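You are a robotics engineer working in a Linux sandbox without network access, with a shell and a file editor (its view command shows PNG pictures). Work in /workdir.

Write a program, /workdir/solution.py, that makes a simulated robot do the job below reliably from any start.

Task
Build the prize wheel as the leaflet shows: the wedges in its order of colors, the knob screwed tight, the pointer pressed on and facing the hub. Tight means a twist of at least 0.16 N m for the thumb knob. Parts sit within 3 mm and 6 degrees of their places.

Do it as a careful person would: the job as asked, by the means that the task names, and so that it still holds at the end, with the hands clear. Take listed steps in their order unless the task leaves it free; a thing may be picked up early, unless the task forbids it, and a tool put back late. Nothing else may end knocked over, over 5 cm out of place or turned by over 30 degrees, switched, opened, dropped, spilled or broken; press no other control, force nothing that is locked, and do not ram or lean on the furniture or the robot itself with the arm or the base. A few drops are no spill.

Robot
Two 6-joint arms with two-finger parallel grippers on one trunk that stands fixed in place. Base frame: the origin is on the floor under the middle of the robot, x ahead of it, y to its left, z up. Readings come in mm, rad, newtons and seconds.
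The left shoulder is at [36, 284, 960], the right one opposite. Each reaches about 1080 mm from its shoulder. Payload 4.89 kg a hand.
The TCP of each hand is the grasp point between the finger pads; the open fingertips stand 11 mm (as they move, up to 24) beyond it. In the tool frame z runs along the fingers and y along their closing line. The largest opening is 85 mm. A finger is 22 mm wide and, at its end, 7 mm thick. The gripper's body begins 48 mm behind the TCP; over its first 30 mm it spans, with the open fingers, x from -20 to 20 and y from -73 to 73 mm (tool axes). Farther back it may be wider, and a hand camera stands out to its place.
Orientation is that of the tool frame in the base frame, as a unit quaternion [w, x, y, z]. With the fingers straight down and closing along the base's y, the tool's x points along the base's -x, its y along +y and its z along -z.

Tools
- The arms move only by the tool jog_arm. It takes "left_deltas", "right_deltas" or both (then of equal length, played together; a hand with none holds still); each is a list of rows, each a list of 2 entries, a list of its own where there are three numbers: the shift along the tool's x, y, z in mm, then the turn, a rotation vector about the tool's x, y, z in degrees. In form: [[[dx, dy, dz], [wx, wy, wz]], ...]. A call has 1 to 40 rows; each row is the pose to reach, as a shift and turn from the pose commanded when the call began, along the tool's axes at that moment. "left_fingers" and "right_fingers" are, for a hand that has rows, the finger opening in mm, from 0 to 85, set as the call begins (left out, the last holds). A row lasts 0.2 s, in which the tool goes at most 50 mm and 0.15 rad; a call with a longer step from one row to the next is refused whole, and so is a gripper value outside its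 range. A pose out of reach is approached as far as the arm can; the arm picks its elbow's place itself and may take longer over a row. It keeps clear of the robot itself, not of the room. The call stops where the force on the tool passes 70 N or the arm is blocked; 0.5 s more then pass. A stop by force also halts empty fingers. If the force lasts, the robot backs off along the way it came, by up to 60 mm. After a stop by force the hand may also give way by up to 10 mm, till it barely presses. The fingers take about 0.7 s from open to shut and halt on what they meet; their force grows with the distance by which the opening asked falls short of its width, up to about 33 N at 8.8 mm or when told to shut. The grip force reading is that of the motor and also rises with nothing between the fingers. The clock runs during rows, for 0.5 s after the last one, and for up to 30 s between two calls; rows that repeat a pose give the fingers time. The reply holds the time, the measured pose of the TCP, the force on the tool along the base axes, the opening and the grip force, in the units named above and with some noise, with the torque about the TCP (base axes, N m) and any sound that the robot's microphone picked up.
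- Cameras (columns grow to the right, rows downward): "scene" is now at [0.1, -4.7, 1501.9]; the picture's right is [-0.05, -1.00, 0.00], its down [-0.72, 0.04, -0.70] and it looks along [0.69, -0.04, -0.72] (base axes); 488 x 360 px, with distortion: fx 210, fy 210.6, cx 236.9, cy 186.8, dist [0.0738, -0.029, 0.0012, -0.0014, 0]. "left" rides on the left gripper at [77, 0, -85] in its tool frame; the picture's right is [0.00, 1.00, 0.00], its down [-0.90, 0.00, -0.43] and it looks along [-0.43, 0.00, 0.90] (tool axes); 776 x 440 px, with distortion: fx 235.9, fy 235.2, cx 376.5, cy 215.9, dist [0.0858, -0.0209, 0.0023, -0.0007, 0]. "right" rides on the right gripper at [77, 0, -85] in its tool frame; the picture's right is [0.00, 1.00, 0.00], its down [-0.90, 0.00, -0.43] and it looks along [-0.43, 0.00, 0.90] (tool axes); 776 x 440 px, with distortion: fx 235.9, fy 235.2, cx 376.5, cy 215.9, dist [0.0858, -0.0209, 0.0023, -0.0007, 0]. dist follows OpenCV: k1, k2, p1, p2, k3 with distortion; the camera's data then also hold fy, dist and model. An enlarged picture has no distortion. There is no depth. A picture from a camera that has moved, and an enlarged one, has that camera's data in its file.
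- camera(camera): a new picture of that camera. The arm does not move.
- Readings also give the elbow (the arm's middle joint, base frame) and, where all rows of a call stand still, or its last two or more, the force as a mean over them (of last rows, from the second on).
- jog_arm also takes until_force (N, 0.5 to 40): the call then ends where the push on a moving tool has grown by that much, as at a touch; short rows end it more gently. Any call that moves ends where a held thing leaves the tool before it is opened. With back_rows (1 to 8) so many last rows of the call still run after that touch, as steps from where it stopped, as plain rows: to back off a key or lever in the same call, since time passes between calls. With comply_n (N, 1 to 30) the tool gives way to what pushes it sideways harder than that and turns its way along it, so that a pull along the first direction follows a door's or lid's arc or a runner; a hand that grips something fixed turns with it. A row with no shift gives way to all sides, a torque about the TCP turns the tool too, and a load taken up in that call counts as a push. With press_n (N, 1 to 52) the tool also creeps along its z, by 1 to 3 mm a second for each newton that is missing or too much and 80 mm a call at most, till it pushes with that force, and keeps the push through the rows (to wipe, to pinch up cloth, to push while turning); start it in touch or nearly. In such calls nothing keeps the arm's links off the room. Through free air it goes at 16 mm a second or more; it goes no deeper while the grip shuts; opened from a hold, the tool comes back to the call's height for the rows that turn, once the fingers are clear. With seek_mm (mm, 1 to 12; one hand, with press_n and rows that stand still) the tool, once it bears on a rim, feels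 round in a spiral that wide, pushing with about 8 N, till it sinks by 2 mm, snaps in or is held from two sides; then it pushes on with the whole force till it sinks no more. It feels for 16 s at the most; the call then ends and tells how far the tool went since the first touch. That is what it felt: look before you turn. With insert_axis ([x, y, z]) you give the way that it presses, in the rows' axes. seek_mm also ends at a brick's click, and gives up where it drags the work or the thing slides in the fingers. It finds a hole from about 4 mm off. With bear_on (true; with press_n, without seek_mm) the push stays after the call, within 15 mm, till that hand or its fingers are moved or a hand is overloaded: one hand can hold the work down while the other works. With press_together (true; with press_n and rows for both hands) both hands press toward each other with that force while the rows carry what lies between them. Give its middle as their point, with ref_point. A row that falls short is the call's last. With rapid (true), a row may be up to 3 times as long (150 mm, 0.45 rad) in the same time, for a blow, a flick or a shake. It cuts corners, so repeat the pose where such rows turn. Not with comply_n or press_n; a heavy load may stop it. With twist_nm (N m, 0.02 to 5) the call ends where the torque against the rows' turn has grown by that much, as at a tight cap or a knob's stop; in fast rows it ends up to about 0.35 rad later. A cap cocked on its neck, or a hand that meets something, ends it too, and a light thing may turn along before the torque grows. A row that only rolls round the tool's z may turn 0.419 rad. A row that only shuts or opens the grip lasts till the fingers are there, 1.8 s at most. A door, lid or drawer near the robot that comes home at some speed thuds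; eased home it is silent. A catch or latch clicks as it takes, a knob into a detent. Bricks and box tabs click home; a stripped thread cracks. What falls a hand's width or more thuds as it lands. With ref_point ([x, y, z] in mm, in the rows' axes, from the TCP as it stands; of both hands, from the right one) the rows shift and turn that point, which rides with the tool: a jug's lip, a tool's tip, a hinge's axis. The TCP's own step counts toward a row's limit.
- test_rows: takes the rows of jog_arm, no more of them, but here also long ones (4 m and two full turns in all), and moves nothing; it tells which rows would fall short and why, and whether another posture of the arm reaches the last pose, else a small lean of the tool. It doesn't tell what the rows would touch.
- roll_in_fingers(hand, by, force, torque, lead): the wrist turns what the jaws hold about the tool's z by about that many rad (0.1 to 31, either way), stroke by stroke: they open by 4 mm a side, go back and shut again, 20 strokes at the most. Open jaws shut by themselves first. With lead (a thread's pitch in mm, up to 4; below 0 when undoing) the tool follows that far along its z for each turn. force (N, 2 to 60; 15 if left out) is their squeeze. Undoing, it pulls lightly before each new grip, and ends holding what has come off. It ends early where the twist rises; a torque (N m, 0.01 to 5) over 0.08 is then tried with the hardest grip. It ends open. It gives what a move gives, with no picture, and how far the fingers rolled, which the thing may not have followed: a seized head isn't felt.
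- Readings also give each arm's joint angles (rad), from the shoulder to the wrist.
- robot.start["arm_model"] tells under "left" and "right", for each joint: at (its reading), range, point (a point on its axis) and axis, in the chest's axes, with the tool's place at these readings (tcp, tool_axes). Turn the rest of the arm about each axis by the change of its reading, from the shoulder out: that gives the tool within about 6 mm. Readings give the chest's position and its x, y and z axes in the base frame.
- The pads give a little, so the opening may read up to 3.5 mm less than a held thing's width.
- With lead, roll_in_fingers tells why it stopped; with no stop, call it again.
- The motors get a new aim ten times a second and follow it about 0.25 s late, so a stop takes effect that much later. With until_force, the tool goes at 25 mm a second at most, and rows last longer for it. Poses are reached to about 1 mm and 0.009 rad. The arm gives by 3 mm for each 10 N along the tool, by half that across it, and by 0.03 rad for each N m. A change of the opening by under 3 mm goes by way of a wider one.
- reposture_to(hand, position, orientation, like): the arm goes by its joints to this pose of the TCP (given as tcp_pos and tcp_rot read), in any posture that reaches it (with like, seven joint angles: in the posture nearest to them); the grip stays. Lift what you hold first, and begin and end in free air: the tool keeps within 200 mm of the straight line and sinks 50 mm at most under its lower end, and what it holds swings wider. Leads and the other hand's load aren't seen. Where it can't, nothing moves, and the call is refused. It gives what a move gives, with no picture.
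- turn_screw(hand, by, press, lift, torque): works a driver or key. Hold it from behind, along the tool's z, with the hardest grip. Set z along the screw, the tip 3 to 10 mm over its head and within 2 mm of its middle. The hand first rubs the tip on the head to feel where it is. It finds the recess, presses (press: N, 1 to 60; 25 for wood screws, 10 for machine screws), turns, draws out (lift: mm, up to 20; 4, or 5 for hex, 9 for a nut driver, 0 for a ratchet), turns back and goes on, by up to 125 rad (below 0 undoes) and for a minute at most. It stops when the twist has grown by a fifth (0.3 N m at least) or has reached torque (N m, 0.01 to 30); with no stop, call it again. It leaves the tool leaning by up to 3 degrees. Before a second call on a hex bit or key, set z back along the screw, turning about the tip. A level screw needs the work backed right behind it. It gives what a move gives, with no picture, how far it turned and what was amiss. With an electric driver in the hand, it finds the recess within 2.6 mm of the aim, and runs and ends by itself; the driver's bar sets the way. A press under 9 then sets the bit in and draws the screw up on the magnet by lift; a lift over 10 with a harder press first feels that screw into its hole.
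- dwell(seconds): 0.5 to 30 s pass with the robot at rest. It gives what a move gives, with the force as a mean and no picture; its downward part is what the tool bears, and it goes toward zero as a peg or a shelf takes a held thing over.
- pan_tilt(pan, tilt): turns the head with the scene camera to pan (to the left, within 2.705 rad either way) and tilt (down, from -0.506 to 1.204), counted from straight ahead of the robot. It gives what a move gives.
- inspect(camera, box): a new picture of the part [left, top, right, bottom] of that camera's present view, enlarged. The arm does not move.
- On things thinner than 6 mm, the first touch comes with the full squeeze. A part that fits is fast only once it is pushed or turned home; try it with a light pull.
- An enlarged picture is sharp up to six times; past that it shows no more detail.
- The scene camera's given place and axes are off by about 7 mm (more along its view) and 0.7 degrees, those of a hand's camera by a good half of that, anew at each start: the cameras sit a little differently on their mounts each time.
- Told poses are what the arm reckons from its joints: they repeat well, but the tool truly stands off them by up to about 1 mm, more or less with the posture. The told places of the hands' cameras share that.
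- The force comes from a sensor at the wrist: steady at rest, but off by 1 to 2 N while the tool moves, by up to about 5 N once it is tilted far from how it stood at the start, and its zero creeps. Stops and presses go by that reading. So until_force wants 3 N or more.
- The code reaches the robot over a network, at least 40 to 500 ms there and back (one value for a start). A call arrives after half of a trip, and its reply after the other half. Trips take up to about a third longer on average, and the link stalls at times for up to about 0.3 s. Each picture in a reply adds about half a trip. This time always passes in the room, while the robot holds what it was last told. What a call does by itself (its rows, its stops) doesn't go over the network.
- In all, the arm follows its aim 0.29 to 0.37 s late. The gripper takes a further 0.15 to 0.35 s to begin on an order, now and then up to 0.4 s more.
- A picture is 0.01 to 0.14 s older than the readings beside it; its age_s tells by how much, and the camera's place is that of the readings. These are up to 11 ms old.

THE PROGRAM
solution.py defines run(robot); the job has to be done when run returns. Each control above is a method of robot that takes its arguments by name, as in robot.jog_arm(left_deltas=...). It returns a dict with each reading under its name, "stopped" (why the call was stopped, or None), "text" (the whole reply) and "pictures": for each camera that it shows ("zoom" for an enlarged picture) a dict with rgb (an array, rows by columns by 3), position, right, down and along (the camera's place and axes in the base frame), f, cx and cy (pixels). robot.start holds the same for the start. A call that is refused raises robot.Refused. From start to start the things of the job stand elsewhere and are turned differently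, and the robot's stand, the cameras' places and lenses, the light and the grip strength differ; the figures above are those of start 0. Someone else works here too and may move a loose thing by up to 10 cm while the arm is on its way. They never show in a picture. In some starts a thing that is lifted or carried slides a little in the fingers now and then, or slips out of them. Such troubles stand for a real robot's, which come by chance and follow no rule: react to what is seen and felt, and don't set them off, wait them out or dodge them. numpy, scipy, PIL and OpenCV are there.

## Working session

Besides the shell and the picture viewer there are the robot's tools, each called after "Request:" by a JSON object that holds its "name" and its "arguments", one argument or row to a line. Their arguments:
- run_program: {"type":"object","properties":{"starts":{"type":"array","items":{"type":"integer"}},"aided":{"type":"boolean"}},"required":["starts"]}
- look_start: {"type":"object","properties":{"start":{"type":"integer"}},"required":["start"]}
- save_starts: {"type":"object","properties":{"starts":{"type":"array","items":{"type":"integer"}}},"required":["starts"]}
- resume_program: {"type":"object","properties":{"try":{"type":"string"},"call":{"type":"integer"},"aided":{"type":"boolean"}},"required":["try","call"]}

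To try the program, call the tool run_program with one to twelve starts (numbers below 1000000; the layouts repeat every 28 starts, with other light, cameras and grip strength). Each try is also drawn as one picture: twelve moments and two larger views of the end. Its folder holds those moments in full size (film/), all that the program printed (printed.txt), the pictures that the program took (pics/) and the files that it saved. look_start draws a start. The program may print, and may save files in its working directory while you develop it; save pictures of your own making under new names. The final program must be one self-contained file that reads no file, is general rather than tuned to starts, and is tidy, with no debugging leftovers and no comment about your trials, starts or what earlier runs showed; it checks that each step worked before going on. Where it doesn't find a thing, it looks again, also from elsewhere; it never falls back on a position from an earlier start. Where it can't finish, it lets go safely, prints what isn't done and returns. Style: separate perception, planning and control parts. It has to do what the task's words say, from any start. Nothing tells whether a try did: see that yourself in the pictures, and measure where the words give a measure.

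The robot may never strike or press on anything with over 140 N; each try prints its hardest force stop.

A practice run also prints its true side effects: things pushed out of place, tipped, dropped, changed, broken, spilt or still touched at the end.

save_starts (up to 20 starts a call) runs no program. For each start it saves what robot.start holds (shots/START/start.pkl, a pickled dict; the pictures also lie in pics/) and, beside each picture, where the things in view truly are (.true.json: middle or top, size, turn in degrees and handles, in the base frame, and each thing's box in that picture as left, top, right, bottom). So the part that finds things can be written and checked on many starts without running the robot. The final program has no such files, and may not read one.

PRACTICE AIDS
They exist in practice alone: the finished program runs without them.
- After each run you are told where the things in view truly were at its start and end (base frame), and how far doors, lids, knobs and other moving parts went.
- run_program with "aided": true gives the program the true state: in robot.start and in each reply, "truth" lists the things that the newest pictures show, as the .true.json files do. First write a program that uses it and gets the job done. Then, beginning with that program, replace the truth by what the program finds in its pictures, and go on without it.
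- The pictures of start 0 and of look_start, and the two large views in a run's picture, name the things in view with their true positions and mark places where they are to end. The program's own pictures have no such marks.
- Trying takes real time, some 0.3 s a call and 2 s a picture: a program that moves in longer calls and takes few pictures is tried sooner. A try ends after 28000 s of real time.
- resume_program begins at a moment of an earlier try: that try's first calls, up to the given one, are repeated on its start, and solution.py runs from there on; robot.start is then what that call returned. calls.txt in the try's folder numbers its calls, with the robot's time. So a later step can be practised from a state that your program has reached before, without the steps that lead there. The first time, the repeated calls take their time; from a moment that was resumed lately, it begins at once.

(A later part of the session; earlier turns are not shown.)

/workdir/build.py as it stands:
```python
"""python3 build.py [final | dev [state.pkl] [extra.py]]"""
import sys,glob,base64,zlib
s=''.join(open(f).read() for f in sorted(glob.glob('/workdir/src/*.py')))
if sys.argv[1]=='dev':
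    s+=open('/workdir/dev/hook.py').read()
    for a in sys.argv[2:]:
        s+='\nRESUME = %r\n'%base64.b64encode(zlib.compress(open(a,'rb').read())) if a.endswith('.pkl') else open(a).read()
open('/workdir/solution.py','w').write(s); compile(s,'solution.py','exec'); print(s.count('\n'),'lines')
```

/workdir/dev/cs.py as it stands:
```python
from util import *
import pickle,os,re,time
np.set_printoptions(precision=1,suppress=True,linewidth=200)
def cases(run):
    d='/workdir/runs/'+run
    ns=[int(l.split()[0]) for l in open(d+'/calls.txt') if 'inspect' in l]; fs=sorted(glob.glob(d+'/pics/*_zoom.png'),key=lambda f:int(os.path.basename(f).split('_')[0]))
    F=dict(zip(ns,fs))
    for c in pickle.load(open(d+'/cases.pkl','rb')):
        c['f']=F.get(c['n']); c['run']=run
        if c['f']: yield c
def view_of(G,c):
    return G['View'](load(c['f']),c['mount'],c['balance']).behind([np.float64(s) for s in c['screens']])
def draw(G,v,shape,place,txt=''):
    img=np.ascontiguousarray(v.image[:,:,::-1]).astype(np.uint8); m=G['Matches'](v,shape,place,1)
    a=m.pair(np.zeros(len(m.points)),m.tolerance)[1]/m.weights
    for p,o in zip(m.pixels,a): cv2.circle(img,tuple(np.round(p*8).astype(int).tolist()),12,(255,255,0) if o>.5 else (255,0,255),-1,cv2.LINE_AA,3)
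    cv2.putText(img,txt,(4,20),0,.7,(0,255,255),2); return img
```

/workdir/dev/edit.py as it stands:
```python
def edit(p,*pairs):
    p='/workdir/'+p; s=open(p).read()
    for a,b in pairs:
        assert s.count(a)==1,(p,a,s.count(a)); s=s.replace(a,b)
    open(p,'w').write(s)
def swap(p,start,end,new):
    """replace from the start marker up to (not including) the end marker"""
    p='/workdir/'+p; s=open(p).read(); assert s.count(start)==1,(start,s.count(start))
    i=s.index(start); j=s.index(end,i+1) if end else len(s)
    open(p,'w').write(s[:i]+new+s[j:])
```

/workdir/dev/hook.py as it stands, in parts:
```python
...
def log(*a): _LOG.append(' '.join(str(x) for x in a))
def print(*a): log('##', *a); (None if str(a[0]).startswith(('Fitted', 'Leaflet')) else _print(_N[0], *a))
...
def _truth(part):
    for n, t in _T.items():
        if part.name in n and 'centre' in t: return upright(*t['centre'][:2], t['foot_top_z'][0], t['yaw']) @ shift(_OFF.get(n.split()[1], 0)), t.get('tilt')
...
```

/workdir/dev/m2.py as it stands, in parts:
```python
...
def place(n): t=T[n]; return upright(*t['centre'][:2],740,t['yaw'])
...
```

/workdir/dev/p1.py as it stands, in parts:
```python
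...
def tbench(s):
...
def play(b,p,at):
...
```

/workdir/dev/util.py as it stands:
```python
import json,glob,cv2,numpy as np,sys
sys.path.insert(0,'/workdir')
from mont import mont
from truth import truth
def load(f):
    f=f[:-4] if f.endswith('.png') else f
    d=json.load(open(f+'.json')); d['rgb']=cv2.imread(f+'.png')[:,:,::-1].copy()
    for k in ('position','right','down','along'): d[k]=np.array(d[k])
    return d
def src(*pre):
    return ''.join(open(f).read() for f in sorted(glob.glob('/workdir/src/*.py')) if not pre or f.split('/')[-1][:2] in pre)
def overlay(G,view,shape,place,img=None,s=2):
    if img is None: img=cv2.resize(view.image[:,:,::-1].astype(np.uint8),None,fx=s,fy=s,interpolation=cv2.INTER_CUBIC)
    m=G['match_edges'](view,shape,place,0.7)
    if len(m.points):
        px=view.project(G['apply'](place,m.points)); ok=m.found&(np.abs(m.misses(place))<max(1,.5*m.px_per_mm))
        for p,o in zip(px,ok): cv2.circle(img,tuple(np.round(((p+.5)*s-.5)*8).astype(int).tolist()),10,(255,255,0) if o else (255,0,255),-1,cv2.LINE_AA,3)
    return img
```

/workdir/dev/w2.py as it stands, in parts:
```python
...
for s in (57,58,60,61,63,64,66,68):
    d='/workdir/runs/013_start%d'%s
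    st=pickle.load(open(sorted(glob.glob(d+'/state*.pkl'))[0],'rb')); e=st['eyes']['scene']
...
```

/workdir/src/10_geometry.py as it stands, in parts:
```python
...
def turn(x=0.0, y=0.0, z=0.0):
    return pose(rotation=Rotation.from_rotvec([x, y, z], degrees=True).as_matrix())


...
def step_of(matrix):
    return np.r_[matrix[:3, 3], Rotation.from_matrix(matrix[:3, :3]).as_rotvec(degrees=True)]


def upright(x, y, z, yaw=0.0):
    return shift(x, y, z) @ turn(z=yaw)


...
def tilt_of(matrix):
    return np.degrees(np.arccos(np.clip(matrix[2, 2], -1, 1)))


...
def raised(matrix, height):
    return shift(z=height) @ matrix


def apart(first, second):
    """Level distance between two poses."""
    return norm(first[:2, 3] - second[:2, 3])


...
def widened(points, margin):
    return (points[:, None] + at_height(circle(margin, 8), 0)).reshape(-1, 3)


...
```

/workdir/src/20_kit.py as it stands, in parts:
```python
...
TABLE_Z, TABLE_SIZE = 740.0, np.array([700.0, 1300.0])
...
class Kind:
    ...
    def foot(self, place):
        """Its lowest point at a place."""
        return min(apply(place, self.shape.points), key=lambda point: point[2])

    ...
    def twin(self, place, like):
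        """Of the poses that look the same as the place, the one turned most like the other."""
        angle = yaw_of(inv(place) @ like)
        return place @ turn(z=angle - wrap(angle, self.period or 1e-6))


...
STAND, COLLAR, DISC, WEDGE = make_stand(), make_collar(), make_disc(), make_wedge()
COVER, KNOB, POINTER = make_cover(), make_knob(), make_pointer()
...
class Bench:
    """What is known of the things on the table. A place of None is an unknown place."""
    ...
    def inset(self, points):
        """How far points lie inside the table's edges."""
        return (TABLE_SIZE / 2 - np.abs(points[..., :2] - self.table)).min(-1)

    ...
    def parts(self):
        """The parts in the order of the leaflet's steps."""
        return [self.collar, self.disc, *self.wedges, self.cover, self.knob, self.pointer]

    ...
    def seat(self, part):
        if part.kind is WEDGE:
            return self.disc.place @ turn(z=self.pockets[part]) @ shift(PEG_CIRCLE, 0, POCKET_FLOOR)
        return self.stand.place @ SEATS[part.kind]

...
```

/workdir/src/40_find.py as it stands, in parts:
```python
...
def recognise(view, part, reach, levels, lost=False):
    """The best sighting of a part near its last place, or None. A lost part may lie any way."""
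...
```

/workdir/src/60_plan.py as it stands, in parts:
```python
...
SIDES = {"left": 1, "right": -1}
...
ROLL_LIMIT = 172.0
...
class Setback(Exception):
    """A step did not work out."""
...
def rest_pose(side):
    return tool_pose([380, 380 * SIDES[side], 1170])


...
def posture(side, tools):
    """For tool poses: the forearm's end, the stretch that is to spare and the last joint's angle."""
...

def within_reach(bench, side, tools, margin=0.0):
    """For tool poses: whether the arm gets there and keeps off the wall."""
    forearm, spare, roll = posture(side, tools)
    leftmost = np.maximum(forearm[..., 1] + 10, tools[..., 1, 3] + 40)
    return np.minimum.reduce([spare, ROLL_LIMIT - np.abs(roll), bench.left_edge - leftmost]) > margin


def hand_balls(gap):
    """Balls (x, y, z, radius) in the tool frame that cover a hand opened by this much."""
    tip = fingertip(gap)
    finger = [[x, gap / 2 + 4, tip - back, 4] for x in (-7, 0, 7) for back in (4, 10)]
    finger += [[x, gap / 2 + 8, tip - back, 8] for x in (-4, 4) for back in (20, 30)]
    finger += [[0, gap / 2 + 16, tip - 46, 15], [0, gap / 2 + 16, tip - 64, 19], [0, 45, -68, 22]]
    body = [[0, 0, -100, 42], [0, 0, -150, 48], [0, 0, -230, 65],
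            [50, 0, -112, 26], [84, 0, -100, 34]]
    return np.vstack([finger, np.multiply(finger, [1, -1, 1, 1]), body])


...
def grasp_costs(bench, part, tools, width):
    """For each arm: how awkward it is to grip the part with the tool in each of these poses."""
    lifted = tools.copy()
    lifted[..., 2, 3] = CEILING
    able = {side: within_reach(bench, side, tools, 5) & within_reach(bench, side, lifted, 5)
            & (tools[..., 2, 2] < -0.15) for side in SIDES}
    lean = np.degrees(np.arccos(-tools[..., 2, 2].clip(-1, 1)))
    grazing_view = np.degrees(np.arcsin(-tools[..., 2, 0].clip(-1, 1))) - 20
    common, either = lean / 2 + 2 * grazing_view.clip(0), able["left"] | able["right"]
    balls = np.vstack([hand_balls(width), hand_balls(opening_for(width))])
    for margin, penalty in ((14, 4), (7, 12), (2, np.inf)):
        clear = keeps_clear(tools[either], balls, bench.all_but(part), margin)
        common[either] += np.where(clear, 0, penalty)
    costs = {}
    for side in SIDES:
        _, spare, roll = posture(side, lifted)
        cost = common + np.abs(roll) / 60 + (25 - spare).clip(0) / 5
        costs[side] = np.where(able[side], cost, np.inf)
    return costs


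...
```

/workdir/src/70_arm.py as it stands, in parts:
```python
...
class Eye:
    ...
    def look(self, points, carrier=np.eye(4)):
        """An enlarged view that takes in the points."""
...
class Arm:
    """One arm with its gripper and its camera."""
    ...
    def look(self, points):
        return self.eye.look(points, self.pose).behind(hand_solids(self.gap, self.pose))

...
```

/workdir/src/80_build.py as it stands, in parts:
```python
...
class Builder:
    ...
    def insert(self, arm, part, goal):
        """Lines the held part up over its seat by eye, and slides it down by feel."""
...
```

```bash
cd /workdir/dev && cat > r1.py <<'E'
from p1 import *
rng=np.random.default_rng(1)
ST={'pointer':[turn(x=90),turn(x=-90),turn(y=90),turn(x=180)],'knob':[turn(x=90)@turn(z=22.5),turn(x=65)@turn(z=22.5),turn(x=180),turn(x=90)],'purple wedge':[turn(y=-162),turn(z=21)@turn(x=-143)@turn(z=-21)]}
for s in map(int,sys.argv[1:]):
  b0=tbench(s)
  for name,stances in ST.items():
    out=[]; t0=time.time()
    for st in stances:
        b=copy.copy(b0); b=tbench(s); p=[q for q in b.parts if q.name==name][0]
        for q in b.parts[:b.parts.index(p)]: q.place=b.seat(q); q.fitted=True
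        P=upright(*p.place[:2,3],740,rng.uniform(0,360))@st; p.place=raised(P,740-p.kind.foot(P)[2])
        try: out.append(play(b,p,{k:rest_pose(k) for k in SIDES}))
        except Setback as e: out.append('FAIL t%d %s'%(tilt_of(p.place),e))
    print(s,name,'%.0fs'%(time.time()-t0),' | '.join(out))
print(W)
E
python3 r1.py 0 9 11 20 > /tmp/a.txt 2>&1 &
cat > q1.py <<'E'
from cs import *
exec(src('10','20','30','40')); G=globals()
B=Bench(); P={p.name:p for p in [B.stand]+B.parts}
for s in map(int,sys.argv[1:]):
  R={}
  for c in cases('013_start%d'%s):
    if c['what']!='sight' or not c['true'] or c['n']<45 or len(c['args'][1])>1 or c['n']>450: continue
    p=P[c['name']]
    if p.kind is WEDGE and p.name[0] not in 'b': continue
    p.place=c['place']; v=view_of(G,c); r=recognise(v,p,c['args'][0],c['args'][2])
    if r is None: print(s,c['n'],p.name,'NONE',norm(c['true'][0][:3,3]-c['place'][:3,3])); continue
    e=step_of(inv(p.kind.twin(c['true'][0],r.place))@r.place); R.setdefault(p.name,[]).append([norm(e[:2]),abs(e[2]),norm(e[3:5]),abs(e[5]),-r.support*100])
  print(s,' '.join('%s %s'%(k[:3],np.max(v,0)) for k,v in R.items()).replace('  ',' ').replace('  ',' '))
E
python3 q1.py 57 58 60 61 64 66 68; wait; cat /tmp/a.txt
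```

```text
57 col [ 0.7 0.5 0.1 0. -97.5] dis [ 1. 0.8 0.2 0.5 -86.6] blu [ 2.1 0.6 0.1 0.5 -86.7] bla [ 2.1 0.6 0.1 0.5 -85.6] hub [ 1.7 0.5 0. 0. -83.4] kno [ 1.7 1. 0.6 0.5 -89.5] poi [ 2. 0.9 0.2 0.4 -82.9]
58 col [ 0.9 0.1 0. 0. -96.3] dis [ 0.9 0.1 0.1 0.5 -89.7] blu [ 2.3 0.4 0.1 0.4 -90.2] bla [ 2.3 0.6 0.1 0.7 -85.9] hub [ 2.1 0.2 0. 0. -77. ] kno [ 2.2 0.7 1.1 0.6 -87.9] poi [ 1.5 0.8 2.7 0.3 -78.7]
60 col [ 0.8 0.1 0. 0. -97. ] dis [ 0.4 0.3 0.1 0.3 -86.7] blu [ 1.3 0.7 0.1 0.3 -90.4] bla [ 1.1 0.5 0.1 0.4 -85. ] hub [ 1. 0.3 0.1 0. -77.5] kno [ 1.3 0.7 0.6 0.4 -90.2] poi [ 0.7 0.7 0.2 0.3 -85.6]
61 col [ 1.3 0.1 0. 0. -97.6] dis [ 1.5 0.1 0. 0.3 -88.4] blu [ 1.6 0.1 0.1 0.5 -81.9] bla [ 1.5 0.4 0. 0.7 -84.8] hub [ 1.2 0.6 0. 0. -78.7] kno [ 2. 0.5 0.5 0.7 -89.5] poi [ 1.8 0.9 0.1 0.7 -79.4]
64 col [ 1.6 0.4 0.1 0. -96.6] dis [ 1.8 0.6 0.1 0.5 -86.9] blu [ 2.6 0.5 0.1 0.5 -86.7] bla [ 2.9 0.2 0.1 0.6 -79.5] hub [ 2.1 0.4 0. 0. -80.9] kno [ 1.9 0.8 1.1 1.5 -81.1] poi [ 3.1 0.9 0.2 0.7 -79. ]
66 col [ 1.9 0.2 0. 0. -96. ] dis [ 1.7 0.6 0.1 0.2 -84.7] blu [ 2.3 0.7 0.2 0.6 -86.5] bla [ 1.3 0.1 0.1 0.1 -80.5] hub [ 1.4 0.2 0.1 0. -75.2] kno [ 1.9 0.4 1.1 0.5 -87.4] poi [ 2. 0.6 0.2 0.4 -87.1]
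68 bla [ 2.2 1.1 1.3 0.5 -80.5] col [ 2.3 0.4 0.2 0. -88.4] dis [ 1.3 0.1 0.1 0.4 -87.3] blu [ 1.6 0.4 0.3 0.5 -85.6] hub [ 1.8 0.4 0.2 0. -75.2] kno [ 1.2 0.7 1.4 1.2 -87.8] poi [ 3. 3.7 4.4 0.7 -81.7]
0 pointer 21s  L15>75(t0) R0 |  L15>75(t0) R0 |  L75>15(t0) R0 |  L20>70(t90) L15>75(t0) R0
0 knob 16s  L0>0(t90) L15>75(t0) L0 |  L0>65(t0) L0 |  L15>75(t90) L15>75(t0) L0 |  L30>70(t0) L0
0 purple wedge 9s  R43>80(t60) R0 |  R28>80(t40) R0
9 pointer 11s  L20>70(t0) L30 |  L15>75(t0) R25 |  L20>70(t0) R20 |  L80>10(t90) L20>70(t0) R20
9 knob 12s  L0>0(t90) L20>70(t0) L5 |  L5>60(t0) L5 |  L70>20(t90) L15>75(t0) L5 |  L23>0(t90) L20>70(t0) L5
9 purple wedge 2s FAIL t162 no grasp gets it to its seat |  R28>80(t40) L5
11 pointer 9s  L20>70(t0) L0 |  L20>70(t0) L0 |  L20>70(t0) L0 |  L80>10(t90) L20>70(t0) L0
11 knob 11s  L20>70(t0) L5 |  L20>45(t0) L5 |  L65>25(t90) L70>20(t0) L5 |  L23>0(t90) L20>70(t0) L5
11 purple wedge 4s FAIL t162 no grasp gets it to its seat |  R37>70(t40) R0 L25
20 pointer 8s  L0>0(t90) L20>70(t0) L10 |  L10>80(t0) L10 |  L70>20(t0) L10 |  L70>20(t90) L20>70(t0) L10
20 knob 13s  L20>70(t0) R15 |  L15>50(t0) R15 |  L75>15(t90) L15>75(t0) R5 |  L27>75(t0) R15
20 purple wedge 5s  R76>45(t60) R0 |  R28>80(t40) R0
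[np.float64(7.041871826447983), np.float64(39.902669441988), 4212]
```

```bash
cd /workdir && python3 - <<'E'
import sys; sys.path.insert(0,'/workdir/dev')
from edit import *
swap('src/60_plan.py','def within_reach(','def hand_balls','''def within_reach(bench, side, tools, margin=0.0):
    """For tool poses: whether the arm gets there, with its links off the wall and the table."""
    forearm, spare, roll = posture(side, tools)
    off_wall = bench.left_edge - np.maximum(forearm[..., 1] + 10, tools[..., 1, 3] + 40)
    off_table = np.maximum(forearm[..., 2] - TABLE_Z - 110, -bench.inset(forearm) - 80)
    return np.minimum.reduce([spare, ROLL_LIMIT - np.abs(roll), off_wall, off_table]) > margin


''')
edit('src/60_plan.py',('''    common, either = lean / 2 + 2 * grazing_view.clip(0), able["left"] | able["right"]
''','''    common = lean / 2 + 2.5 * (lean - 50).clip(0) + 2 * grazing_view.clip(0)
    either = able["left"] | able["right"]
'''))
E
cat > dev/x_stress.py <<'E'

ATTEMPTS = 9
def extra(b):
    B, S = b.bench, b.scout; rng = np.random.default_rng(int(S.scene.lens.focal[0] * 100))
    left = {p: {WEDGE: int(rng.random() < .6), DISC: 2, KNOB: 3, POINTER: 3}.get(p.kind, 1) for p in B.parts}
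    follow = Arm.follow
    def dropping(arm, tools, gap=None, **o):
        part = arm.load
        if part and not o and left[part] and len(tools) > 8 and apart(tools[-1] @ arm.hold, B.seat(part)) < 5:
            left[part] -= 1; k = int(rng.integers(1, len(tools)))
            follow(arm, tools[:k]); arm.load = None
            follow(arm, (tools[k:] + tools[-1:] * 3)[:4], arm.width + 4); part.place = arm.pose @ arm.hold
            arm.look(widened(part.corners, 200)); S.scene.look(widened(part.corners, 400)); T, tilt = _truth(part)
            print('DROP', part.name, 'from %.0f' % (part.place[2, 3] - 740), 'went %.0f' % apart(T, part.place), 'z %.0f' % (T[2, 3] - 740), 'tilt', tilt)
            raise Setback('')
        return follow(arm, tools, gap, **o)
    Arm.follow = dropping
    persist = b.persist
    def lenient(subject, *a):
        try: persist(subject, *a)
        except Setback as e:
            print('FAILED', e)
            if subject in ('kit', 'collar', 'disc'): raise
            lost = [p for p in B.parts if p.name == subject][0]; lost.fitted = True; lost.place = B.seat(lost)
    b.persist = lenient
_print2 = print
def print(*a): log('##', *a) if str(a[0]).endswith(': ') else _print2(*a)
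E
cd dev; python3 r1.py 0 9 & python3 p1.py 8 9 11 24; wait; cd ..; python3 build.py dev dev/x_stress.py
```

```text
8 13s [  7.   39.9 681. ] yel R0 L20 | blu R45 | whi L15 | red R5 | gre R10 | pur R20 | poi L20
9 13s [  7.5  39.6 739. ] col L5 | dis L5 | yel R45 | blu R50 | whi L20 | red R10 | ora R35 | bla R5 | gre R25 | pur L40 | hub L5 | kno L5 | poi L30
11 20s [  7.2  39.8 789. ] col L5 | dis L10 | yel R35 | blu R5 R15 | whi L0 | red R10 | ora R20 | bla R45 | gre R15 L15 | pur R30 L25 | hub L10 | kno L5
24 14s [  6.9  38.9 686. ] yel L30 L0 | blu R45 | whi L5 | red R5 | bla R5 | gre R20 L0 | pur L20
0 pointer 19s  L50>40(t0) R0 |  L50>40(t0) R0 |  L50>40(t0) R0 |  L40>50(t90) L40>50(t0) R0
0 knob 16s  L0>0(t90) L40>50(t0) L0 |  L10>55(t0) L0 |  L20>70(t90) L40>50(t0) L0 |  L30>70(t0) L0
0 purple wedge 9s  R48>75(t60) R0 |  R37>70(t40) R0
9 pointer 12s  L40>50(t0) L30 |  L50>40(t0) R30 |  L40>50(t0) R20 |  L50>40(t90) L40>50(t0) L30
9 knob 12s  L0>0(t90) L40>50(t0) L5 |  L15>50(t0) L5 |  L60>30(t90) L40>50(t0) L5 |  L23>0(t90) L40>50(t0) L5
9 purple wedge 2s FAIL t162 no grasp gets it to its seat |  R46>60(t40) L5
[np.float64(6.9427269972923815), np.float64(39.745977740037354), 2035]
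1996 lines
```

Request:
{"name": "run_program", "arguments": {
  "starts": [13,15,19,22],
  "aided": true
}}

```text
start 13: the program ran to its end; ended at 0 s after 0 calls; force stops 0; side effects: none; picture: runs/015_start13/film.png
truly, at the start (base frame, mm): wheel stand middle [803.0, -53.0, 778.0], turned -93.0 degrees; glide collar middle [638.0, 8.0, 745.0], turned 156.0 degrees; ribbed disc middle [824.0, 267.0, 754.0], turned -84.0 degrees; red wedge middle [829.0, -505.0, 753.0], turned 92.0 degrees; white wedge middle [605.0, -131.0, 753.0], turned -45.0 degrees; blue wedge middle [884.0, -340.0, 753.0], turned 90.0 degrees; yellow wedge middle [677.0, -519.0, 753.0], turned -120.0 degrees; purple wedge middle [770.0, -250.0, 753.0], turned 105.0 degrees; green wedge middle [893.0, -243.0, 753.0], turned -174.0 degrees; black wedge middle [645.0, -309.0, 753.0], turned 89.0 degrees; orange wedge middle [775.0, -368.0, 753.0], turned 56.0 degrees; hub cover middle [649.0, 154.0, 749.0], turned 154.0 degrees; thumb knob middle [661.0, 391.0, 753.0], turned -58.0 degrees; arrow pointer middle [638.0, 323.0, 766.0], turned -139.0 degrees
truly, at the end (base frame, mm): wheel stand middle [803.0, -53.0, 778.0], turned -93.0 degrees; glide collar middle [638.0, 8.0, 745.0], turned 156.0 degrees; ribbed disc middle [824.0, 267.0, 754.0], turned -84.0 degrees; red wedge middle [829.0, -505.0, 753.0], turned 92.0 degrees; white wedge middle [605.0, -131.0, 753.0], turned -45.0 degrees; blue wedge middle [884.0, -340.0, 753.0], turned 90.0 degrees; yellow wedge middle [677.0, -519.0, 753.0], turned -120.0 degrees; purple wedge middle [770.0, -250.0, 753.0], turned 105.0 degrees; green wedge middle [893.0, -243.0, 753.0], turned -174.0 degrees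; black wedge middle [645.0, -309.0, 753.0], turned 89.0 degrees; orange wedge middle [775.0, -368.0, 753.0], turned 56.0 degrees; hub cover middle [649.0, 154.0, 749.0], turned 154.0 degrees; thumb knob middle [661.0, 391.0, 753.0], turned -58.0 degrees; arrow pointer middle [638.0, 323.0, 766.0], turned -139.0 degrees
0 me(); r = old(*a, **k); after(r, time.process_time() - t, *a); return r
                                 ~~~^^^^^^^^^
  File "solution.py", line 1470, in take_stock
    self.park()
    ~~~~~~~~~^^
  File "solution.py", line 1457, in park
    arm.travel(rest_pose(side))
    ~~~~~~~~~~^^^^^^^^^^^^^^^^^
  File "solution.py", line 1419, in travel
    route = plan_route(self.bench, self.side, self.aim, end, balls, self.load)
  File "solution.py", line 1310, in plan_route
    if within_reach(bench, side, tools[1:]).all():
       ~~~~~~~~~~~~^^^^^^^^^^^^^^^^^^^^^^^^
  File "solution.py", line 1043, in within_reach
    off_wall = bench.left_edge - np.maximum(forearm[..., 1] + 10, tools[..., 1, 3] + 40)
               ^^^^^^^^^^^^^^^
  File "solution.py", line 403, in left_edge
    return self.table[1] + TABLE_SIZE[1] / 2
           ~~~~~~~~~~^^^
TypeError: 'NoneType' object is not subscriptable

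calls 0 cpu 0 wall 0

start 15: the program ran to its end; ended at 0 s after 0 calls; force stops 0; side effects: none; picture: runs/015_start15/film.png
truly, at the start (base frame, mm): wheel stand middle [824.0, 102.0, 778.0], turned -87.0 degrees; glide collar middle [643.0, 160.0, 745.0], turned -151.0 degrees; ribbed disc middle [860.0, 372.0, 754.0], turned -15.0 degrees; red wedge middle [769.0, -267.0, 753.0], turned 6.0 degrees; white wedge middle [678.0, -85.0, 753.0], turned -3.0 degrees; blue wedge middle [906.0, -328.0, 753.0], turned -19.0 degrees; yellow wedge middle [668.0, -387.0, 753.0], turned 5.0 degrees; purple wedge middle [790.0, -164.0, 753.0], turned 170.0 degrees; green wedge middle [898.0, -126.0, 753.0], turned -38.0 degrees; black wedge middle [647.0, -213.0, 753.0], turned 13.0 degrees; orange wedge middle [798.0, -409.0, 753.0], turned 99.0 degrees; hub cover middle [632.0, 332.0, 749.0], turned -75.0 degrees; thumb knob middle [700.0, 615.0, 753.0], turned -85.0 degrees; arrow pointer middle [687.0, 468.0, 766.0], turned 85.0 degrees
truly, at the end (base frame, mm): wheel stand middle [824.0, 102.0, 778.0], turned -87.0 degrees; glide collar middle [643.0, 160.0, 745.0], turned -151.0 degrees; ribbed disc middle [860.0, 372.0, 754.0], turned -15.0 degrees; red wedge middle [769.0, -267.0, 753.0], turned 6.0 degrees; white wedge middle [678.0, -85.0, 753.0], turned -3.0 degrees; blue wedge middle [906.0, -328.0, 753.0], turned -19.0 degrees; yellow wedge middle [668.0, -387.0, 753.0], turned 5.0 degrees; purple wedge middle [790.0, -164.0, 753.0], turned 170.0 degrees; green wedge middle [898.0, -126.0, 753.0], turned -38.0 degrees; black wedge middle [647.0, -213.0, 753.0], turned 13.0 degrees; orange wedge middle [798.0, -409.0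, 753.0], turned 99.0 degrees; hub cover middle [632.0, 332.0, 749.0], turned -75.0 degrees; thumb knob middle [700.0, 615.0, 753.0], turned -85.0 degrees; arrow pointer middle [687.0, 468.0, 766.0], turned 85.0 degrees
0 me(); r = old(*a, **k); after(r, time.process_time() - t, *a); return r
                                 ~~~^^^^^^^^^
  File "solution.py", line 1470, in take_stock
    self.park()
    ~~~~~~~~~^^
  File "solution.py", line 1457, in park
    arm.travel(rest_pose(side))
    ~~~~~~~~~~^^^^^^^^^^^^^^^^^
  File "solution.py", line 1419, in travel
    route = plan_route(self.bench, self.side, self.aim, end, balls, self.load)
  File "solution.py", line 1310, in plan_route
    if within_reach(bench, side, tools[1:]).all():
       ~~~~~~~~~~~~^^^^^^^^^^^^^^^^^^^^^^^^
  File "solution.py", line 1043, in within_reach
    off_wall = bench.left_edge - np.maximum(forearm[..., 1] + 10, tools[..., 1, 3] + 40)
               ^^^^^^^^^^^^^^^
  File "solution.py", line 403, in left_edge
    return self.table[1] + TABLE_SIZE[1] / 2
           ~~~~~~~~~~^^^
TypeError: 'NoneType' object is not subscriptable

calls 0 cpu 0 wall 0

start 19: the program ran to its end; ended at 0 s after 0 calls; force stops 0; side effects: none; picture: runs/015_start19/film.png
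truly, at the start (base frame, mm): wheel stand middle [739.0, 117.0, 778.0], turned -87.0 degrees; glide collar middle [674.0, -70.0, 745.0], turned -91.0 degrees; ribbed disc middle [797.0, 408.0, 754.0], turned -80.0 degrees; red wedge middle [759.0, -207.0, 753.0], turned -4.0 degrees; white wedge middle [590.0, -117.0, 753.0], turned 178.0 degrees; blue wedge middle [922.0, -65.0, 753.0], turned -81.0 degrees; yellow wedge middle [623.0, -325.0, 753.0], turned -94.0 degrees; purple wedge middle [887.0, -240.0, 753.0], turned 58.0 degrees; green wedge middle [781.0, -92.0, 753.0], turned 108.0 degrees; black wedge middle [579.0, -221.0, 753.0], turned -152.0 degrees; orange wedge middle [776.0, -309.0, 753.0], turned -119.0 degrees; hub cover middle [589.0, 512.0, 749.0], turned 27.0 degrees; thumb knob middle [562.0, 353.0, 753.0], turned 61.0 degrees; arrow pointer middle [760.0, 611.0, 766.0], turned -59.0 degrees
truly, at the end (base frame, mm): wheel stand middle [739.0, 117.0, 778.0], turned -87.0 degrees; glide collar middle [674.0, -70.0, 745.0], turned -91.0 degrees; ribbed disc middle [797.0, 408.0, 754.0], turned -80.0 degrees; red wedge middle [759.0, -207.0, 753.0], turned -4.0 degrees; white wedge middle [590.0, -117.0, 753.0], turned 178.0 degrees; blue wedge middle [922.0, -65.0, 753.0], turned -81.0 degrees; yellow wedge middle [623.0, -325.0, 753.0], turned -94.0 degrees; purple wedge middle [887.0, -240.0, 753.0], turned 58.0 degrees; green wedge middle [781.0, -92.0, 753.0], turned 108.0 degrees; black wedge middle [579.0, -221.0, 753.0], turned -152.0 degrees; orange wedge middle [776.0, -309.0, 753.0], turned -119.0 degrees; hub cover middle [589.0, 512.0, 749.0], turned 27.0 degrees; thumb knob middle [562.0, 353.0, 753.0], turned 61.0 degrees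; arrow pointer middle [760.0, 611.0, 766.0], turned -59.0 degrees
0 me(); r = old(*a, **k); after(r, time.process_time() - t, *a); return r
                                 ~~~^^^^^^^^^
  File "solution.py", line 1470, in take_stock
    self.park()
    ~~~~~~~~~^^
  File "solution.py", line 1457, in park
    arm.travel(rest_pose(side))
    ~~~~~~~~~~^^^^^^^^^^^^^^^^^
  File "solution.py", line 1419, in travel
    route = plan_route(self.bench, self.side, self.aim, end, balls, self.load)
  File "solution.py", line 1310, in plan_route
    if within_reach(bench, side, tools[1:]).all():
       ~~~~~~~~~~~~^^^^^^^^^^^^^^^^^^^^^^^^
  File "solution.py", line 1043, in within_reach
    off_wall = bench.left_edge - np.maximum(forearm[..., 1] + 10, tools[..., 1, 3] + 40)
               ^^^^^^^^^^^^^^^
  File "solution.py", line 403, in left_edge
    return self.table[1] + TABLE_SIZE[1] / 2
           ~~~~~~~~~~^^^
TypeError: 'NoneType' object is not subscriptable

calls 0 cpu 0 wall 0

start 22: the program ran to its end; ended at 0 s after 0 calls; force stops 0; side effects: none; picture: runs/015_start22/film.png
truly, at the start (base frame, mm): wheel stand middle [850.0, 166.0, 778.0], turned -91.0 degrees; glide collar middle [658.0, 42.0, 745.0], turned 77.0 degrees; ribbed disc middle [877.0, 420.0, 754.0], turned -83.0 degrees; red wedge middle [637.0, -118.0, 753.0], turned 7.0 degrees; white wedge middle [756.0, -81.0, 753.0], turned -13.0 degrees; blue wedge middle [788.0, -224.0, 753.0], turned -124.0 degrees; yellow wedge middle [654.0, -276.0, 753.0], turned 31.0 degrees; purple wedge middle [901.0, -158.0, 753.0], turned 159.0 degrees; green wedge middle [916.0, -271.0, 753.0], turned 57.0 degrees; black wedge middle [886.0, -48.0, 753.0], turned -153.0 degrees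; orange wedge middle [811.0, -388.0, 753.0], turned -143.0 degrees; hub cover middle [638.0, 192.0, 749.0], turned 40.0 degrees; thumb knob middle [622.0, 526.0, 753.0], turned 89.0 degrees; arrow pointer middle [656.0, 342.0, 766.0], turned -147.0 degrees
truly, at the end (base frame, mm): wheel stand middle [850.0, 166.0, 778.0], turned -91.0 degrees; glide collar middle [658.0, 42.0, 745.0], turned 77.0 degrees; ribbed disc middle [877.0, 420.0, 754.0], turned -83.0 degrees; red wedge middle [637.0, -118.0, 753.0], turned 7.0 degrees; white wedge middle [756.0, -81.0, 753.0], turned -13.0 degrees; blue wedge middle [788.0, -224.0, 753.0], turned -124.0 degrees; yellow wedge middle [654.0, -276.0, 753.0], turned 31.0 degrees; purple wedge middle [901.0, -158.0, 753.0], turned 159.0 degrees; green wedge middle [916.0, -271.0, 753.0], turned 57.0 degrees; black wedge middle [886.0, -48.0, 753.0], turned -153.0 degrees; orange wedge middle [811.0, -388.0, 753.0], turned -143.0 degrees; hub cover middle [638.0, 192.0, 749.0], turned 40.0 degrees; thumb knob middle [622.0, 526.0, 753.0], turned 89.0 degrees; arrow pointer middle [656.0, 342.0, 766.0], turned -147.0 degrees
0 me(); r = old(*a, **k); after(r, time.process_time() - t, *a); return r
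                                 ~~~^^^^^^^^^
  File "solution.py", line 1470, in take_stock
    self.park()
    ~~~~~~~~~^^
  File "solution.py", line 1457, in park
    arm.travel(rest_pose(side))
    ~~~~~~~~~~^^^^^^^^^^^^^^^^^
  File "solution.py", line 1419, in travel
    route = plan_route(self.bench, self.side, self.aim, end, balls, self.load)
  File "solution.py", line 1310, in plan_route
    if within_reach(bench, side, tools[1:]).all():
       ~~~~~~~~~~~~^^^^^^^^^^^^^^^^^^^^^^^^
  File "solution.py", line 1043, in within_reach
    off_wall = bench.left_edge - np.maximum(forearm[..., 1] + 10, tools[..., 1, 3] + 40)
               ^^^^^^^^^^^^^^^
  File "solution.py", line 403, in left_edge
    return self.table[1] + TABLE_SIZE[1] / 2
           ~~~~~~~~~~^^^
TypeError: 'NoneType' object is not subscriptable

calls 0 cpu 0 wall 0
```

```bash
cd /workdir && python3 - <<'E'
import sys; sys.path.insert(0,'/workdir/dev')
from edit import *
swap('src/60_plan.py','def within_reach(','def hand_balls','''def within_reach(bench, side, tools, margin=0.0):
    """For tool poses: whether the arm gets there, with its links off the wall and the table."""
    forearm, spare, roll = posture(side, tools)
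    leeways = [spare, ROLL_LIMIT - np.abs(roll)]
    if bench.table is not None:
        leeways += [bench.left_edge - np.maximum(forearm[..., 1] + 10, tools[..., 1, 3] + 40),
                    np.maximum(forearm[..., 2] - TABLE_Z - 110, -bench.inset(forearm) - 80)]
    return np.min(leeways, axis=0) > margin


''')
E
cat > dev/lint.py <<'E'
import ast,builtins,re,sys,glob,symtable
s=''.join(open(f).read() for f in sorted(glob.glob('/workdir/src/*.py')))
top=symtable.symtable(s,'s','exec'); defined={x.get_name() for x in top.get_symbols() if x.is_assigned() or x.is_imported() or x.is_namespace()}|set(dir(builtins))
def walk(t):
    for x in t.get_symbols():
        if x.is_global() and x.is_referenced() and x.get_name() not in defined: print('undefined',x.get_name(),'in',t.get_name())
    for c in t.get_children(): walk(c)
walk(top)
tree=ast.parse(s); used={n.id for n in ast.walk(tree) if isinstance(n,ast.Name) and isinstance(n.ctx,ast.Load)}|{n.attr for n in ast.walk(tree) if isinstance(n,ast.Attribute) and isinstance(n.ctx,ast.Load)}
for n in ast.walk(tree):
    if isinstance(n,(ast.FunctionDef,ast.ClassDef)) and n.name not in used and not n.name.startswith('__') and n.name!='run': print('unused',n.name)
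    if isinstance(n,ast.Attribute) and isinstance(n.ctx,ast.Store) and n.attr not in used: print('unused attr',n.attr)
    if isinstance(n,ast.FunctionDef):
        loads={m.id for m in ast.walk(n) if isinstance(m,ast.Name) and isinstance(m.ctx,ast.Load)}
        for v in {m.id for m in ast.walk(n) if isinstance(m,ast.Name) and isinstance(m.ctx,ast.Store)}|{a.arg for a in n.args.args}:
            if v not in loads and v not in('_','self'): print('unused var',v,'in',n.name)
for x in top.get_symbols():
    if (x.is_assigned() or x.is_imported()) and x.get_name() not in used and x.get_name()!='run': print('unused global',x.get_name())
L=[(i+1,len(l)) for i,l in enumerate(s.split('\n')) if len(l)>100]; print(len(L),'long lines of',s.count('\n'))
E
python3 dev/lint.py; python3 build.py dev dev/x_stress.py
```

```text
38 long lines of 1878
1998 lines
```

Request:
{"name": "run_program", "arguments": {
  "starts": [13,15,19,22],
  "aided": true
}}

```text
start 13: the program ran to its end; ended at 2952 s after 868 calls; force stops 0; side effects: wheel knob on the floor; picture: runs/016_start13/film.png
truly, at the start (base frame, mm): wheel stand middle [803.0, -53.0, 778.0], turned -93.0 degrees; glide collar middle [638.0, 8.0, 745.0], turned 156.0 degrees; ribbed disc middle [824.0, 267.0, 754.0], turned -84.0 degrees; red wedge middle [829.0, -505.0, 753.0], turned 92.0 degrees; white wedge middle [605.0, -131.0, 753.0], turned -45.0 degrees; blue wedge middle [884.0, -340.0, 753.0], turned 90.0 degrees; yellow wedge middle [677.0, -519.0, 753.0], turned -120.0 degrees; purple wedge middle [770.0, -250.0, 753.0], turned 105.0 degrees; green wedge middle [893.0, -243.0, 753.0], turned -174.0 degrees; black wedge middle [645.0, -309.0, 753.0], turned 89.0 degrees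; orange wedge middle [775.0, -368.0, 753.0], turned 56.0 degrees; hub cover middle [649.0, 154.0, 749.0], turned 154.0 degrees; thumb knob middle [661.0, 391.0, 753.0], turned -58.0 degrees; arrow pointer middle [638.0, 323.0, 766.0], turned -139.0 degrees
truly, at the end (base frame, mm): wheel stand middle [802.0, -53.0, 778.0], turned -93.0 degrees; glide collar middle [804.0, -33.0, 765.0], turned 176.0 degrees; ribbed disc middle [804.0, -33.0, 784.0], turned -101.0 degrees; red wedge middle [793.0, -91.0, 789.0], turned -100.0 degrees; white wedge middle [836.0, -82.0, 789.0], turned -56.0 degrees; blue wedge middle [861.0, -44.0, 789.0], turned -11.0 degrees; yellow wedge middle [852.0, 0.0, 789.0], turned 34.0 degrees; purple wedge middle [814.0, 23.0, 789.0], turned 79.0 degrees; green wedge middle [771.0, 15.0, 789.0], turned 124.0 degrees; black wedge middle [747.0, -22.0, 789.0], turned 169.0 degrees; orange wedge middle [755.0, -66.0, 789.0], turned -146.0 degrees; hub cover middle [803.0, -33.0, 794.0], turned 145.0 degrees; thumb knob middle [580.0, 377.0, 16.0], turned 82.0 degrees; arrow pointer middle [770.0, -63.0, 796.0], turned -129.0 degrees
54 DROP collar from 89 went 53 z 20 tilt 0
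94 DROP disc from 89 went 66 z -1 tilt 8
115 DROP disc from 90 went 80 z -2 tilt 10
154 DROP yellow wedge from 89 went 55 z 40 tilt 0
211 DROP white wedge from 55 went 138 z -29 tilt 144
227 Trouble with the white wedge: the fingers don't hold it
244 Trouble with the white wedge: the fingers don't hold it
262 Trouble with the white wedge: the fingers don't hold it
282 Trouble with the white wedge: the fingers don't hold it
300 Trouble with the white wedge: the fingers don't hold it
318 Trouble with the white wedge: the fingers don't hold it
375 DROP red wedge from 40 went 31 z 0 tilt 13
414 DROP orange wedge from 40 went 27 z 0 tilt 0
471 DROP green wedge from 92 went 63 z 29 tilt 36
514 DROP purple wedge from 60 went 42 z 0 tilt 0
566 DROP hub cover from 76 went 65 z -5 tilt 28
610 DROP knob from 102 went 77 z 41 tilt 94
621 Trouble with the knob: no grasp gets it to its seat
635 Trouble with the knob: no grasp gets it to its seat
682 DROP knob from 102 went 67 z 44 tilt 0
703 DROP knob from 88 went 382 z -661 tilt 58
721 Trouble with the knob: no grasp gets it to its seat
732 Trouble with the knob: no grasp gets it to its seat
743 Trouble with the knob: no grasp gets it to its seat
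754 Trouble with the knob: no grasp gets it to its seat
754 FAILED 9 attempts with the knob failed
764 DROP pointer from 75 went 87 z 44 tilt 90
776 Trouble with the pointer: no grasp gets it to its seat
794 Trouble with the pointer: no grasp gets it to its seat
806 Trouble with the pointer: no grasp gets it to its seat
818 Trouble with the pointer: no grasp gets it to its seat
830 Trouble with the pointer: no grasp gets it to its seat
842 Trouble with the pointer: no grasp gets it to its seat
854 Trouble with the pointer: no grasp gets it to its seat
866 Trouble with the pointer: no grasp gets it to its seat
866 FAILED 9 attempts with the pointer failed
868 The prize wheel is complete.
calls 868 cpu 1458 wall 4245

start 15: the program ran to its end; ended at 2205 s after 759 calls; force stops 0; side effects: none; picture: runs/016_start15/film.png
truly, at the start (base frame, mm): wheel stand middle [824.0, 102.0, 778.0], turned -87.0 degrees; glide collar middle [643.0, 160.0, 745.0], turned -151.0 degrees; ribbed disc middle [860.0, 372.0, 754.0], turned -15.0 degrees; red wedge middle [769.0, -267.0, 753.0], turned 6.0 degrees; white wedge middle [678.0, -85.0, 753.0], turned -3.0 degrees; blue wedge middle [906.0, -328.0, 753.0], turned -19.0 degrees; yellow wedge middle [668.0, -387.0, 753.0], turned 5.0 degrees; purple wedge middle [790.0, -164.0, 753.0], turned 170.0 degrees; green wedge middle [898.0, -126.0, 753.0], turned -38.0 degrees; black wedge middle [647.0, -213.0, 753.0], turned 13.0 degrees; orange wedge middle [798.0, -409.0, 753.0], turned 99.0 degrees; hub cover middle [632.0, 332.0, 749.0], turned -75.0 degrees; thumb knob middle [700.0, 615.0, 753.0], turned -85.0 degrees; arrow pointer middle [687.0, 468.0, 766.0], turned 85.0 degrees
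truly, at the end (base frame, mm): wheel stand middle [824.0, 102.0, 778.0], turned -87.0 degrees; glide collar middle [823.0, 122.0, 765.0], turned -56.0 degrees; ribbed disc middle [823.0, 122.0, 784.0], turned -40.0 degrees; red wedge middle [829.0, 64.0, 789.0], turned -85.0 degrees; white wedge middle [868.0, 85.0, 789.0], turned -40.0 degrees; blue wedge middle [882.0, 128.0, 789.0], turned 5.0 degrees; yellow wedge middle [860.0, 168.0, 789.0], turned 50.0 degrees; purple wedge middle [818.0, 181.0, 789.0], turned 95.0 degrees; green wedge middle [778.0, 160.0, 789.0], turned 140.0 degrees; black wedge middle [765.0, 117.0, 789.0], turned -174.0 degrees; orange wedge middle [786.0, 77.0, 789.0], turned -129.0 degrees; hub cover middle [823.0, 122.0, 794.0], turned -87.0 degrees; thumb knob middle [810.0, 178.0, 800.0], turned 162.0 degrees; arrow pointer middle [725.0, 315.0, 752.0], turned 16.0 degrees
28 TRUTH moved yellow wedge [668.0, -387.0, 753.0] [665.0, -474.0, 753.0]
29 Trouble with the kit: the yellow wedge is not where it was
82 DROP collar from 93 went 60 z 20 tilt 180
120 DROP disc from 88 went 59 z -7 tilt 10
140 DROP disc from 78 went 12 z -7 tilt 10
190 DROP yellow wedge from 55 went 52 z 0 tilt 0
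285 Trouble with the orange wedge: the fingers don't hold it
336 Trouble with the black wedge: it doesn't sit right
360 DROP green wedge from 91 went 25 z 44 tilt 0
399 DROP purple wedge from 36 went 58 z 0 tilt 0
451 DROP hub cover from 93 went 1 z 45 tilt 8
490 DROP knob from 88 went 55 z 37 tilt 94
504 Trouble with the knob: the knob is not where it was
519 Trouble with the knob: the knob is not where it was
534 Trouble with the knob: the knob is not where it was
554 Trouble with the knob: the knob is not where it was
570 Trouble with the knob: the knob is not where it was
585 Trouble with the knob: the knob is not where it was
602 Trouble with the knob: the fingers don't hold it
619 Trouble with the knob: the knob is not where it was
619 FAILED 9 attempts with the knob failed
629 DROP pointer from 12 went 21 z 0 tilt 90
644 Trouble with the pointer: the pointer is not where it was
657 Trouble with the pointer: the pointer is not where it was
676 Trouble with the pointer: no grasp gets it to its seat
690 Trouble with the pointer: no grasp gets it to its seat
709 Trouble with the pointer: no grasp gets it to its seat
724 Trouble with the pointer: no grasp gets it to its seat
738 Trouble with the pointer: no grasp gets it to its seat
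757 Trouble with the pointer: it doesn't stay put
757 FAILED 9 attempts with the pointer failed
759 The prize wheel is complete.
calls 759 cpu 1083 wall 3183

start 19: the program ran to its end; ended at 3024 s after 807 calls; force stops 0; side effects: none; picture: runs/016_start19/film.png
truly, at the start (base frame, mm): wheel stand middle [739.0, 117.0, 778.0], turned -87.0 degrees; glide collar middle [674.0, -70.0, 745.0], turned -91.0 degrees; ribbed disc middle [797.0, 408.0, 754.0], turned -80.0 degrees; red wedge middle [759.0, -207.0, 753.0], turned -4.0 degrees; white wedge middle [590.0, -117.0, 753.0], turned 178.0 degrees; blue wedge middle [922.0, -65.0, 753.0], turned -81.0 degrees; yellow wedge middle [623.0, -325.0, 753.0], turned -94.0 degrees; purple wedge middle [887.0, -240.0, 753.0], turned 58.0 degrees; green wedge middle [781.0, -92.0, 753.0], turned 108.0 degrees; black wedge middle [579.0, -221.0, 753.0], turned -152.0 degrees; orange wedge middle [776.0, -309.0, 753.0], turned -119.0 degrees; hub cover middle [589.0, 512.0, 749.0], turned 27.0 degrees; thumb knob middle [562.0, 353.0, 753.0], turned 61.0 degrees; arrow pointer middle [760.0, 611.0, 766.0], turned -59.0 degrees
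truly, at the end (base frame, mm): wheel stand middle [736.0, 116.0, 778.0], turned -86.0 degrees; glide collar middle [735.0, 136.0, 765.0], turned -63.0 degrees; ribbed disc middle [735.0, 136.0, 784.0], turned -87.0 degrees; red wedge middle [737.0, 77.0, 789.0], turned -87.0 degrees; white wedge middle [778.0, 96.0, 789.0], turned -42.0 degrees; blue wedge middle [793.0, 138.0, 789.0], turned 2.0 degrees; yellow wedge middle [774.0, 179.0, 789.0], turned 48.0 degrees; purple wedge middle [732.0, 194.0, 789.0], turned 93.0 degrees; green wedge middle [692.0, 174.0, 789.0], turned 137.0 degrees; black wedge middle [677.0, 133.0, 789.0], turned -177.0 degrees; orange wedge middle [695.0, 92.0, 789.0], turned -133.0 degrees; hub cover middle [734.0, 136.0, 794.0], turned -116.0 degrees; thumb knob middle [639.0, 406.0, 754.0], turned -166.0 degrees; arrow pointer middle [904.0, 310.0, 752.0], turned 111.0 degrees
54 DROP collar from 56 went 45 z 0 tilt 0
94 DROP disc from 94 went 157 z -1 tilt 8
114 DROP disc from 89 went 101 z -1 tilt 12
156 DROP yellow wedge from 19 went 54 z 0 tilt 0
219 DROP white wedge from 36 went 33 z 0 tilt 0
261 DROP red wedge from 56 went 71 z -6 tilt 14
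301 DROP orange wedge from 74 went 15 z 40 tilt 0
341 DROP black wedge from 11 went 59 z 0 tilt 0
383 DROP green wedge from 81 went 3 z 36 tilt 4
425 DROP purple wedge from 74 went 6 z 36 tilt 4
476 DROP hub cover from 89 went 152 z 0 tilt 0
518 DROP knob from 76 went 209 z -11 tilt 66
533 Trouble with the knob: the knob is not where it was
562 Trouble with the knob: the knob is not where it was
584 Trouble with the knob: the knob is not where it was
608 Trouble with the knob: the fingers don't hold it
629 Trouble with the knob: it doesn't stay put
645 Trouble with the knob: the knob is not where it was
665 Trouble with the knob: it doesn't stay put
683 Trouble with the knob: the right arm fell short (None)
683 FAILED 9 attempts with the knob failed
696 DROP pointer from 104 went 306 z 0 tilt 90
713 Trouble with the pointer: no grasp gets it to its seat
726 Trouble with the pointer: no grasp gets it to its seat
739 Trouble with the pointer: no grasp gets it to its seat
752 Trouble with the pointer: no grasp gets it to its seat
767 Trouble with the pointer: no grasp gets it to its seat
778 Trouble with the pointer: no grasp gets it to its seat
792 Trouble with the pointer: no grasp gets it to its seat
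805 Trouble with the pointer: the pointer is not where it was
805 FAILED 9 attempts with the pointer failed
807 The prize wheel is complete.
calls 807 cpu 1608 wall 4430

start 22: the program ran to its end; ended at 2686 s after 859 calls; force stops 0; side effects: none; picture: runs/016_start22/film.png
truly, at the start (base frame, mm): wheel stand middle [850.0, 166.0, 778.0], turned -91.0 degrees; glide collar middle [658.0, 42.0, 745.0], turned 77.0 degrees; ribbed disc middle [877.0, 420.0, 754.0], turned -83.0 degrees; red wedge middle [637.0, -118.0, 753.0], turned 7.0 degrees; white wedge middle [756.0, -81.0, 753.0], turned -13.0 degrees; blue wedge middle [788.0, -224.0, 753.0], turned -124.0 degrees; yellow wedge middle [654.0, -276.0, 753.0], turned 31.0 degrees; purple wedge middle [901.0, -158.0, 753.0], turned 159.0 degrees; green wedge middle [916.0, -271.0, 753.0], turned 57.0 degrees; black wedge middle [886.0, -48.0, 753.0], turned -153.0 degrees; orange wedge middle [811.0, -388.0, 753.0], turned -143.0 degrees; hub cover middle [638.0, 192.0, 749.0], turned 40.0 degrees; thumb knob middle [622.0, 526.0, 753.0], turned 89.0 degrees; arrow pointer middle [656.0, 342.0, 766.0], turned -147.0 degrees
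truly, at the end (base frame, mm): wheel stand middle [850.0, 166.0, 778.0], turned -91.0 degrees; glide collar middle [850.0, 187.0, 765.0], turned 106.0 degrees; ribbed disc middle [850.0, 187.0, 784.0], turned -89.0 degrees; red wedge middle [852.0, 128.0, 789.0], turned -89.0 degrees; white wedge middle [892.0, 146.0, 789.0], turned -44.0 degrees; blue wedge middle [907.0, 188.0, 789.0], turned 1.0 degrees; yellow wedge middle [890.0, 229.0, 789.0], turned 46.0 degrees; purple wedge middle [849.0, 246.0, 789.0], turned 91.0 degrees; green wedge middle [808.0, 227.0, 789.0], turned 136.0 degrees; black wedge middle [792.0, 185.0, 789.0], turned -179.0 degrees; orange wedge middle [809.0, 145.0, 789.0], turned -134.0 degrees; hub cover middle [850.0, 187.0, 794.0], turned 47.0 degrees; thumb knob middle [850.0, 186.0, 818.0], turned -91.0 degrees; arrow pointer middle [801.0, 59.0, 772.0], turned 68.0 degrees
54 DROP collar from 88 went 51 z 20 tilt 0
93 DROP disc from 36 went 27 z 0 tilt 0
113 DROP disc from 94 went 123 z 0 tilt 10
156 Trouble with the yellow wedge: it doesn't sit right
196 DROP blue wedge from 38 went 69 z 0 tilt 0
237 DROP white wedge from 74 went 13 z 40 tilt 0
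334 DROP green wedge from 56 went 52 z 0 tilt 0
405 DROP hub cover from 94 went 14 z 40 tilt 27
416 Trouble with the hub cover: no grasp gets it to its seat
427 Trouble with the hub cover: no grasp gets it to its seat
438 Trouble with the hub cover: no grasp gets it to its seat
449 Trouble with the hub cover: no grasp gets it to its seat
460 Trouble with the hub cover: no grasp gets it to its seat
505 DROP knob from 24 went 50 z -11 tilt 65
539 DROP knob from 76 went 189 z 0 tilt 180
588 DROP knob from 103 went 21 z 63 tilt 0
681 The knob took a twist of 0.48 N m
691 DROP pointer from 57 went 62 z 20 tilt 90
712 Trouble with the pointer: it doesn't stay put
750 DROP pointer from 35 went 15 z 0 tilt 0
774 DROP pointer from 58 went 42 z 20 tilt 90
789 Trouble with the pointer: no grasp gets it to its seat
806 Trouble with the pointer: no grasp gets it to its seat
822 Trouble with the pointer: no grasp gets it to its seat
835 Trouble with the pointer: no grasp gets it to its seat
856 Trouble with the pointer: it doesn't stay put
856 FAILED 9 attempts with the pointer failed
859 The prize wheel is complete.
calls 859 cpu 1569 wall 4321
```

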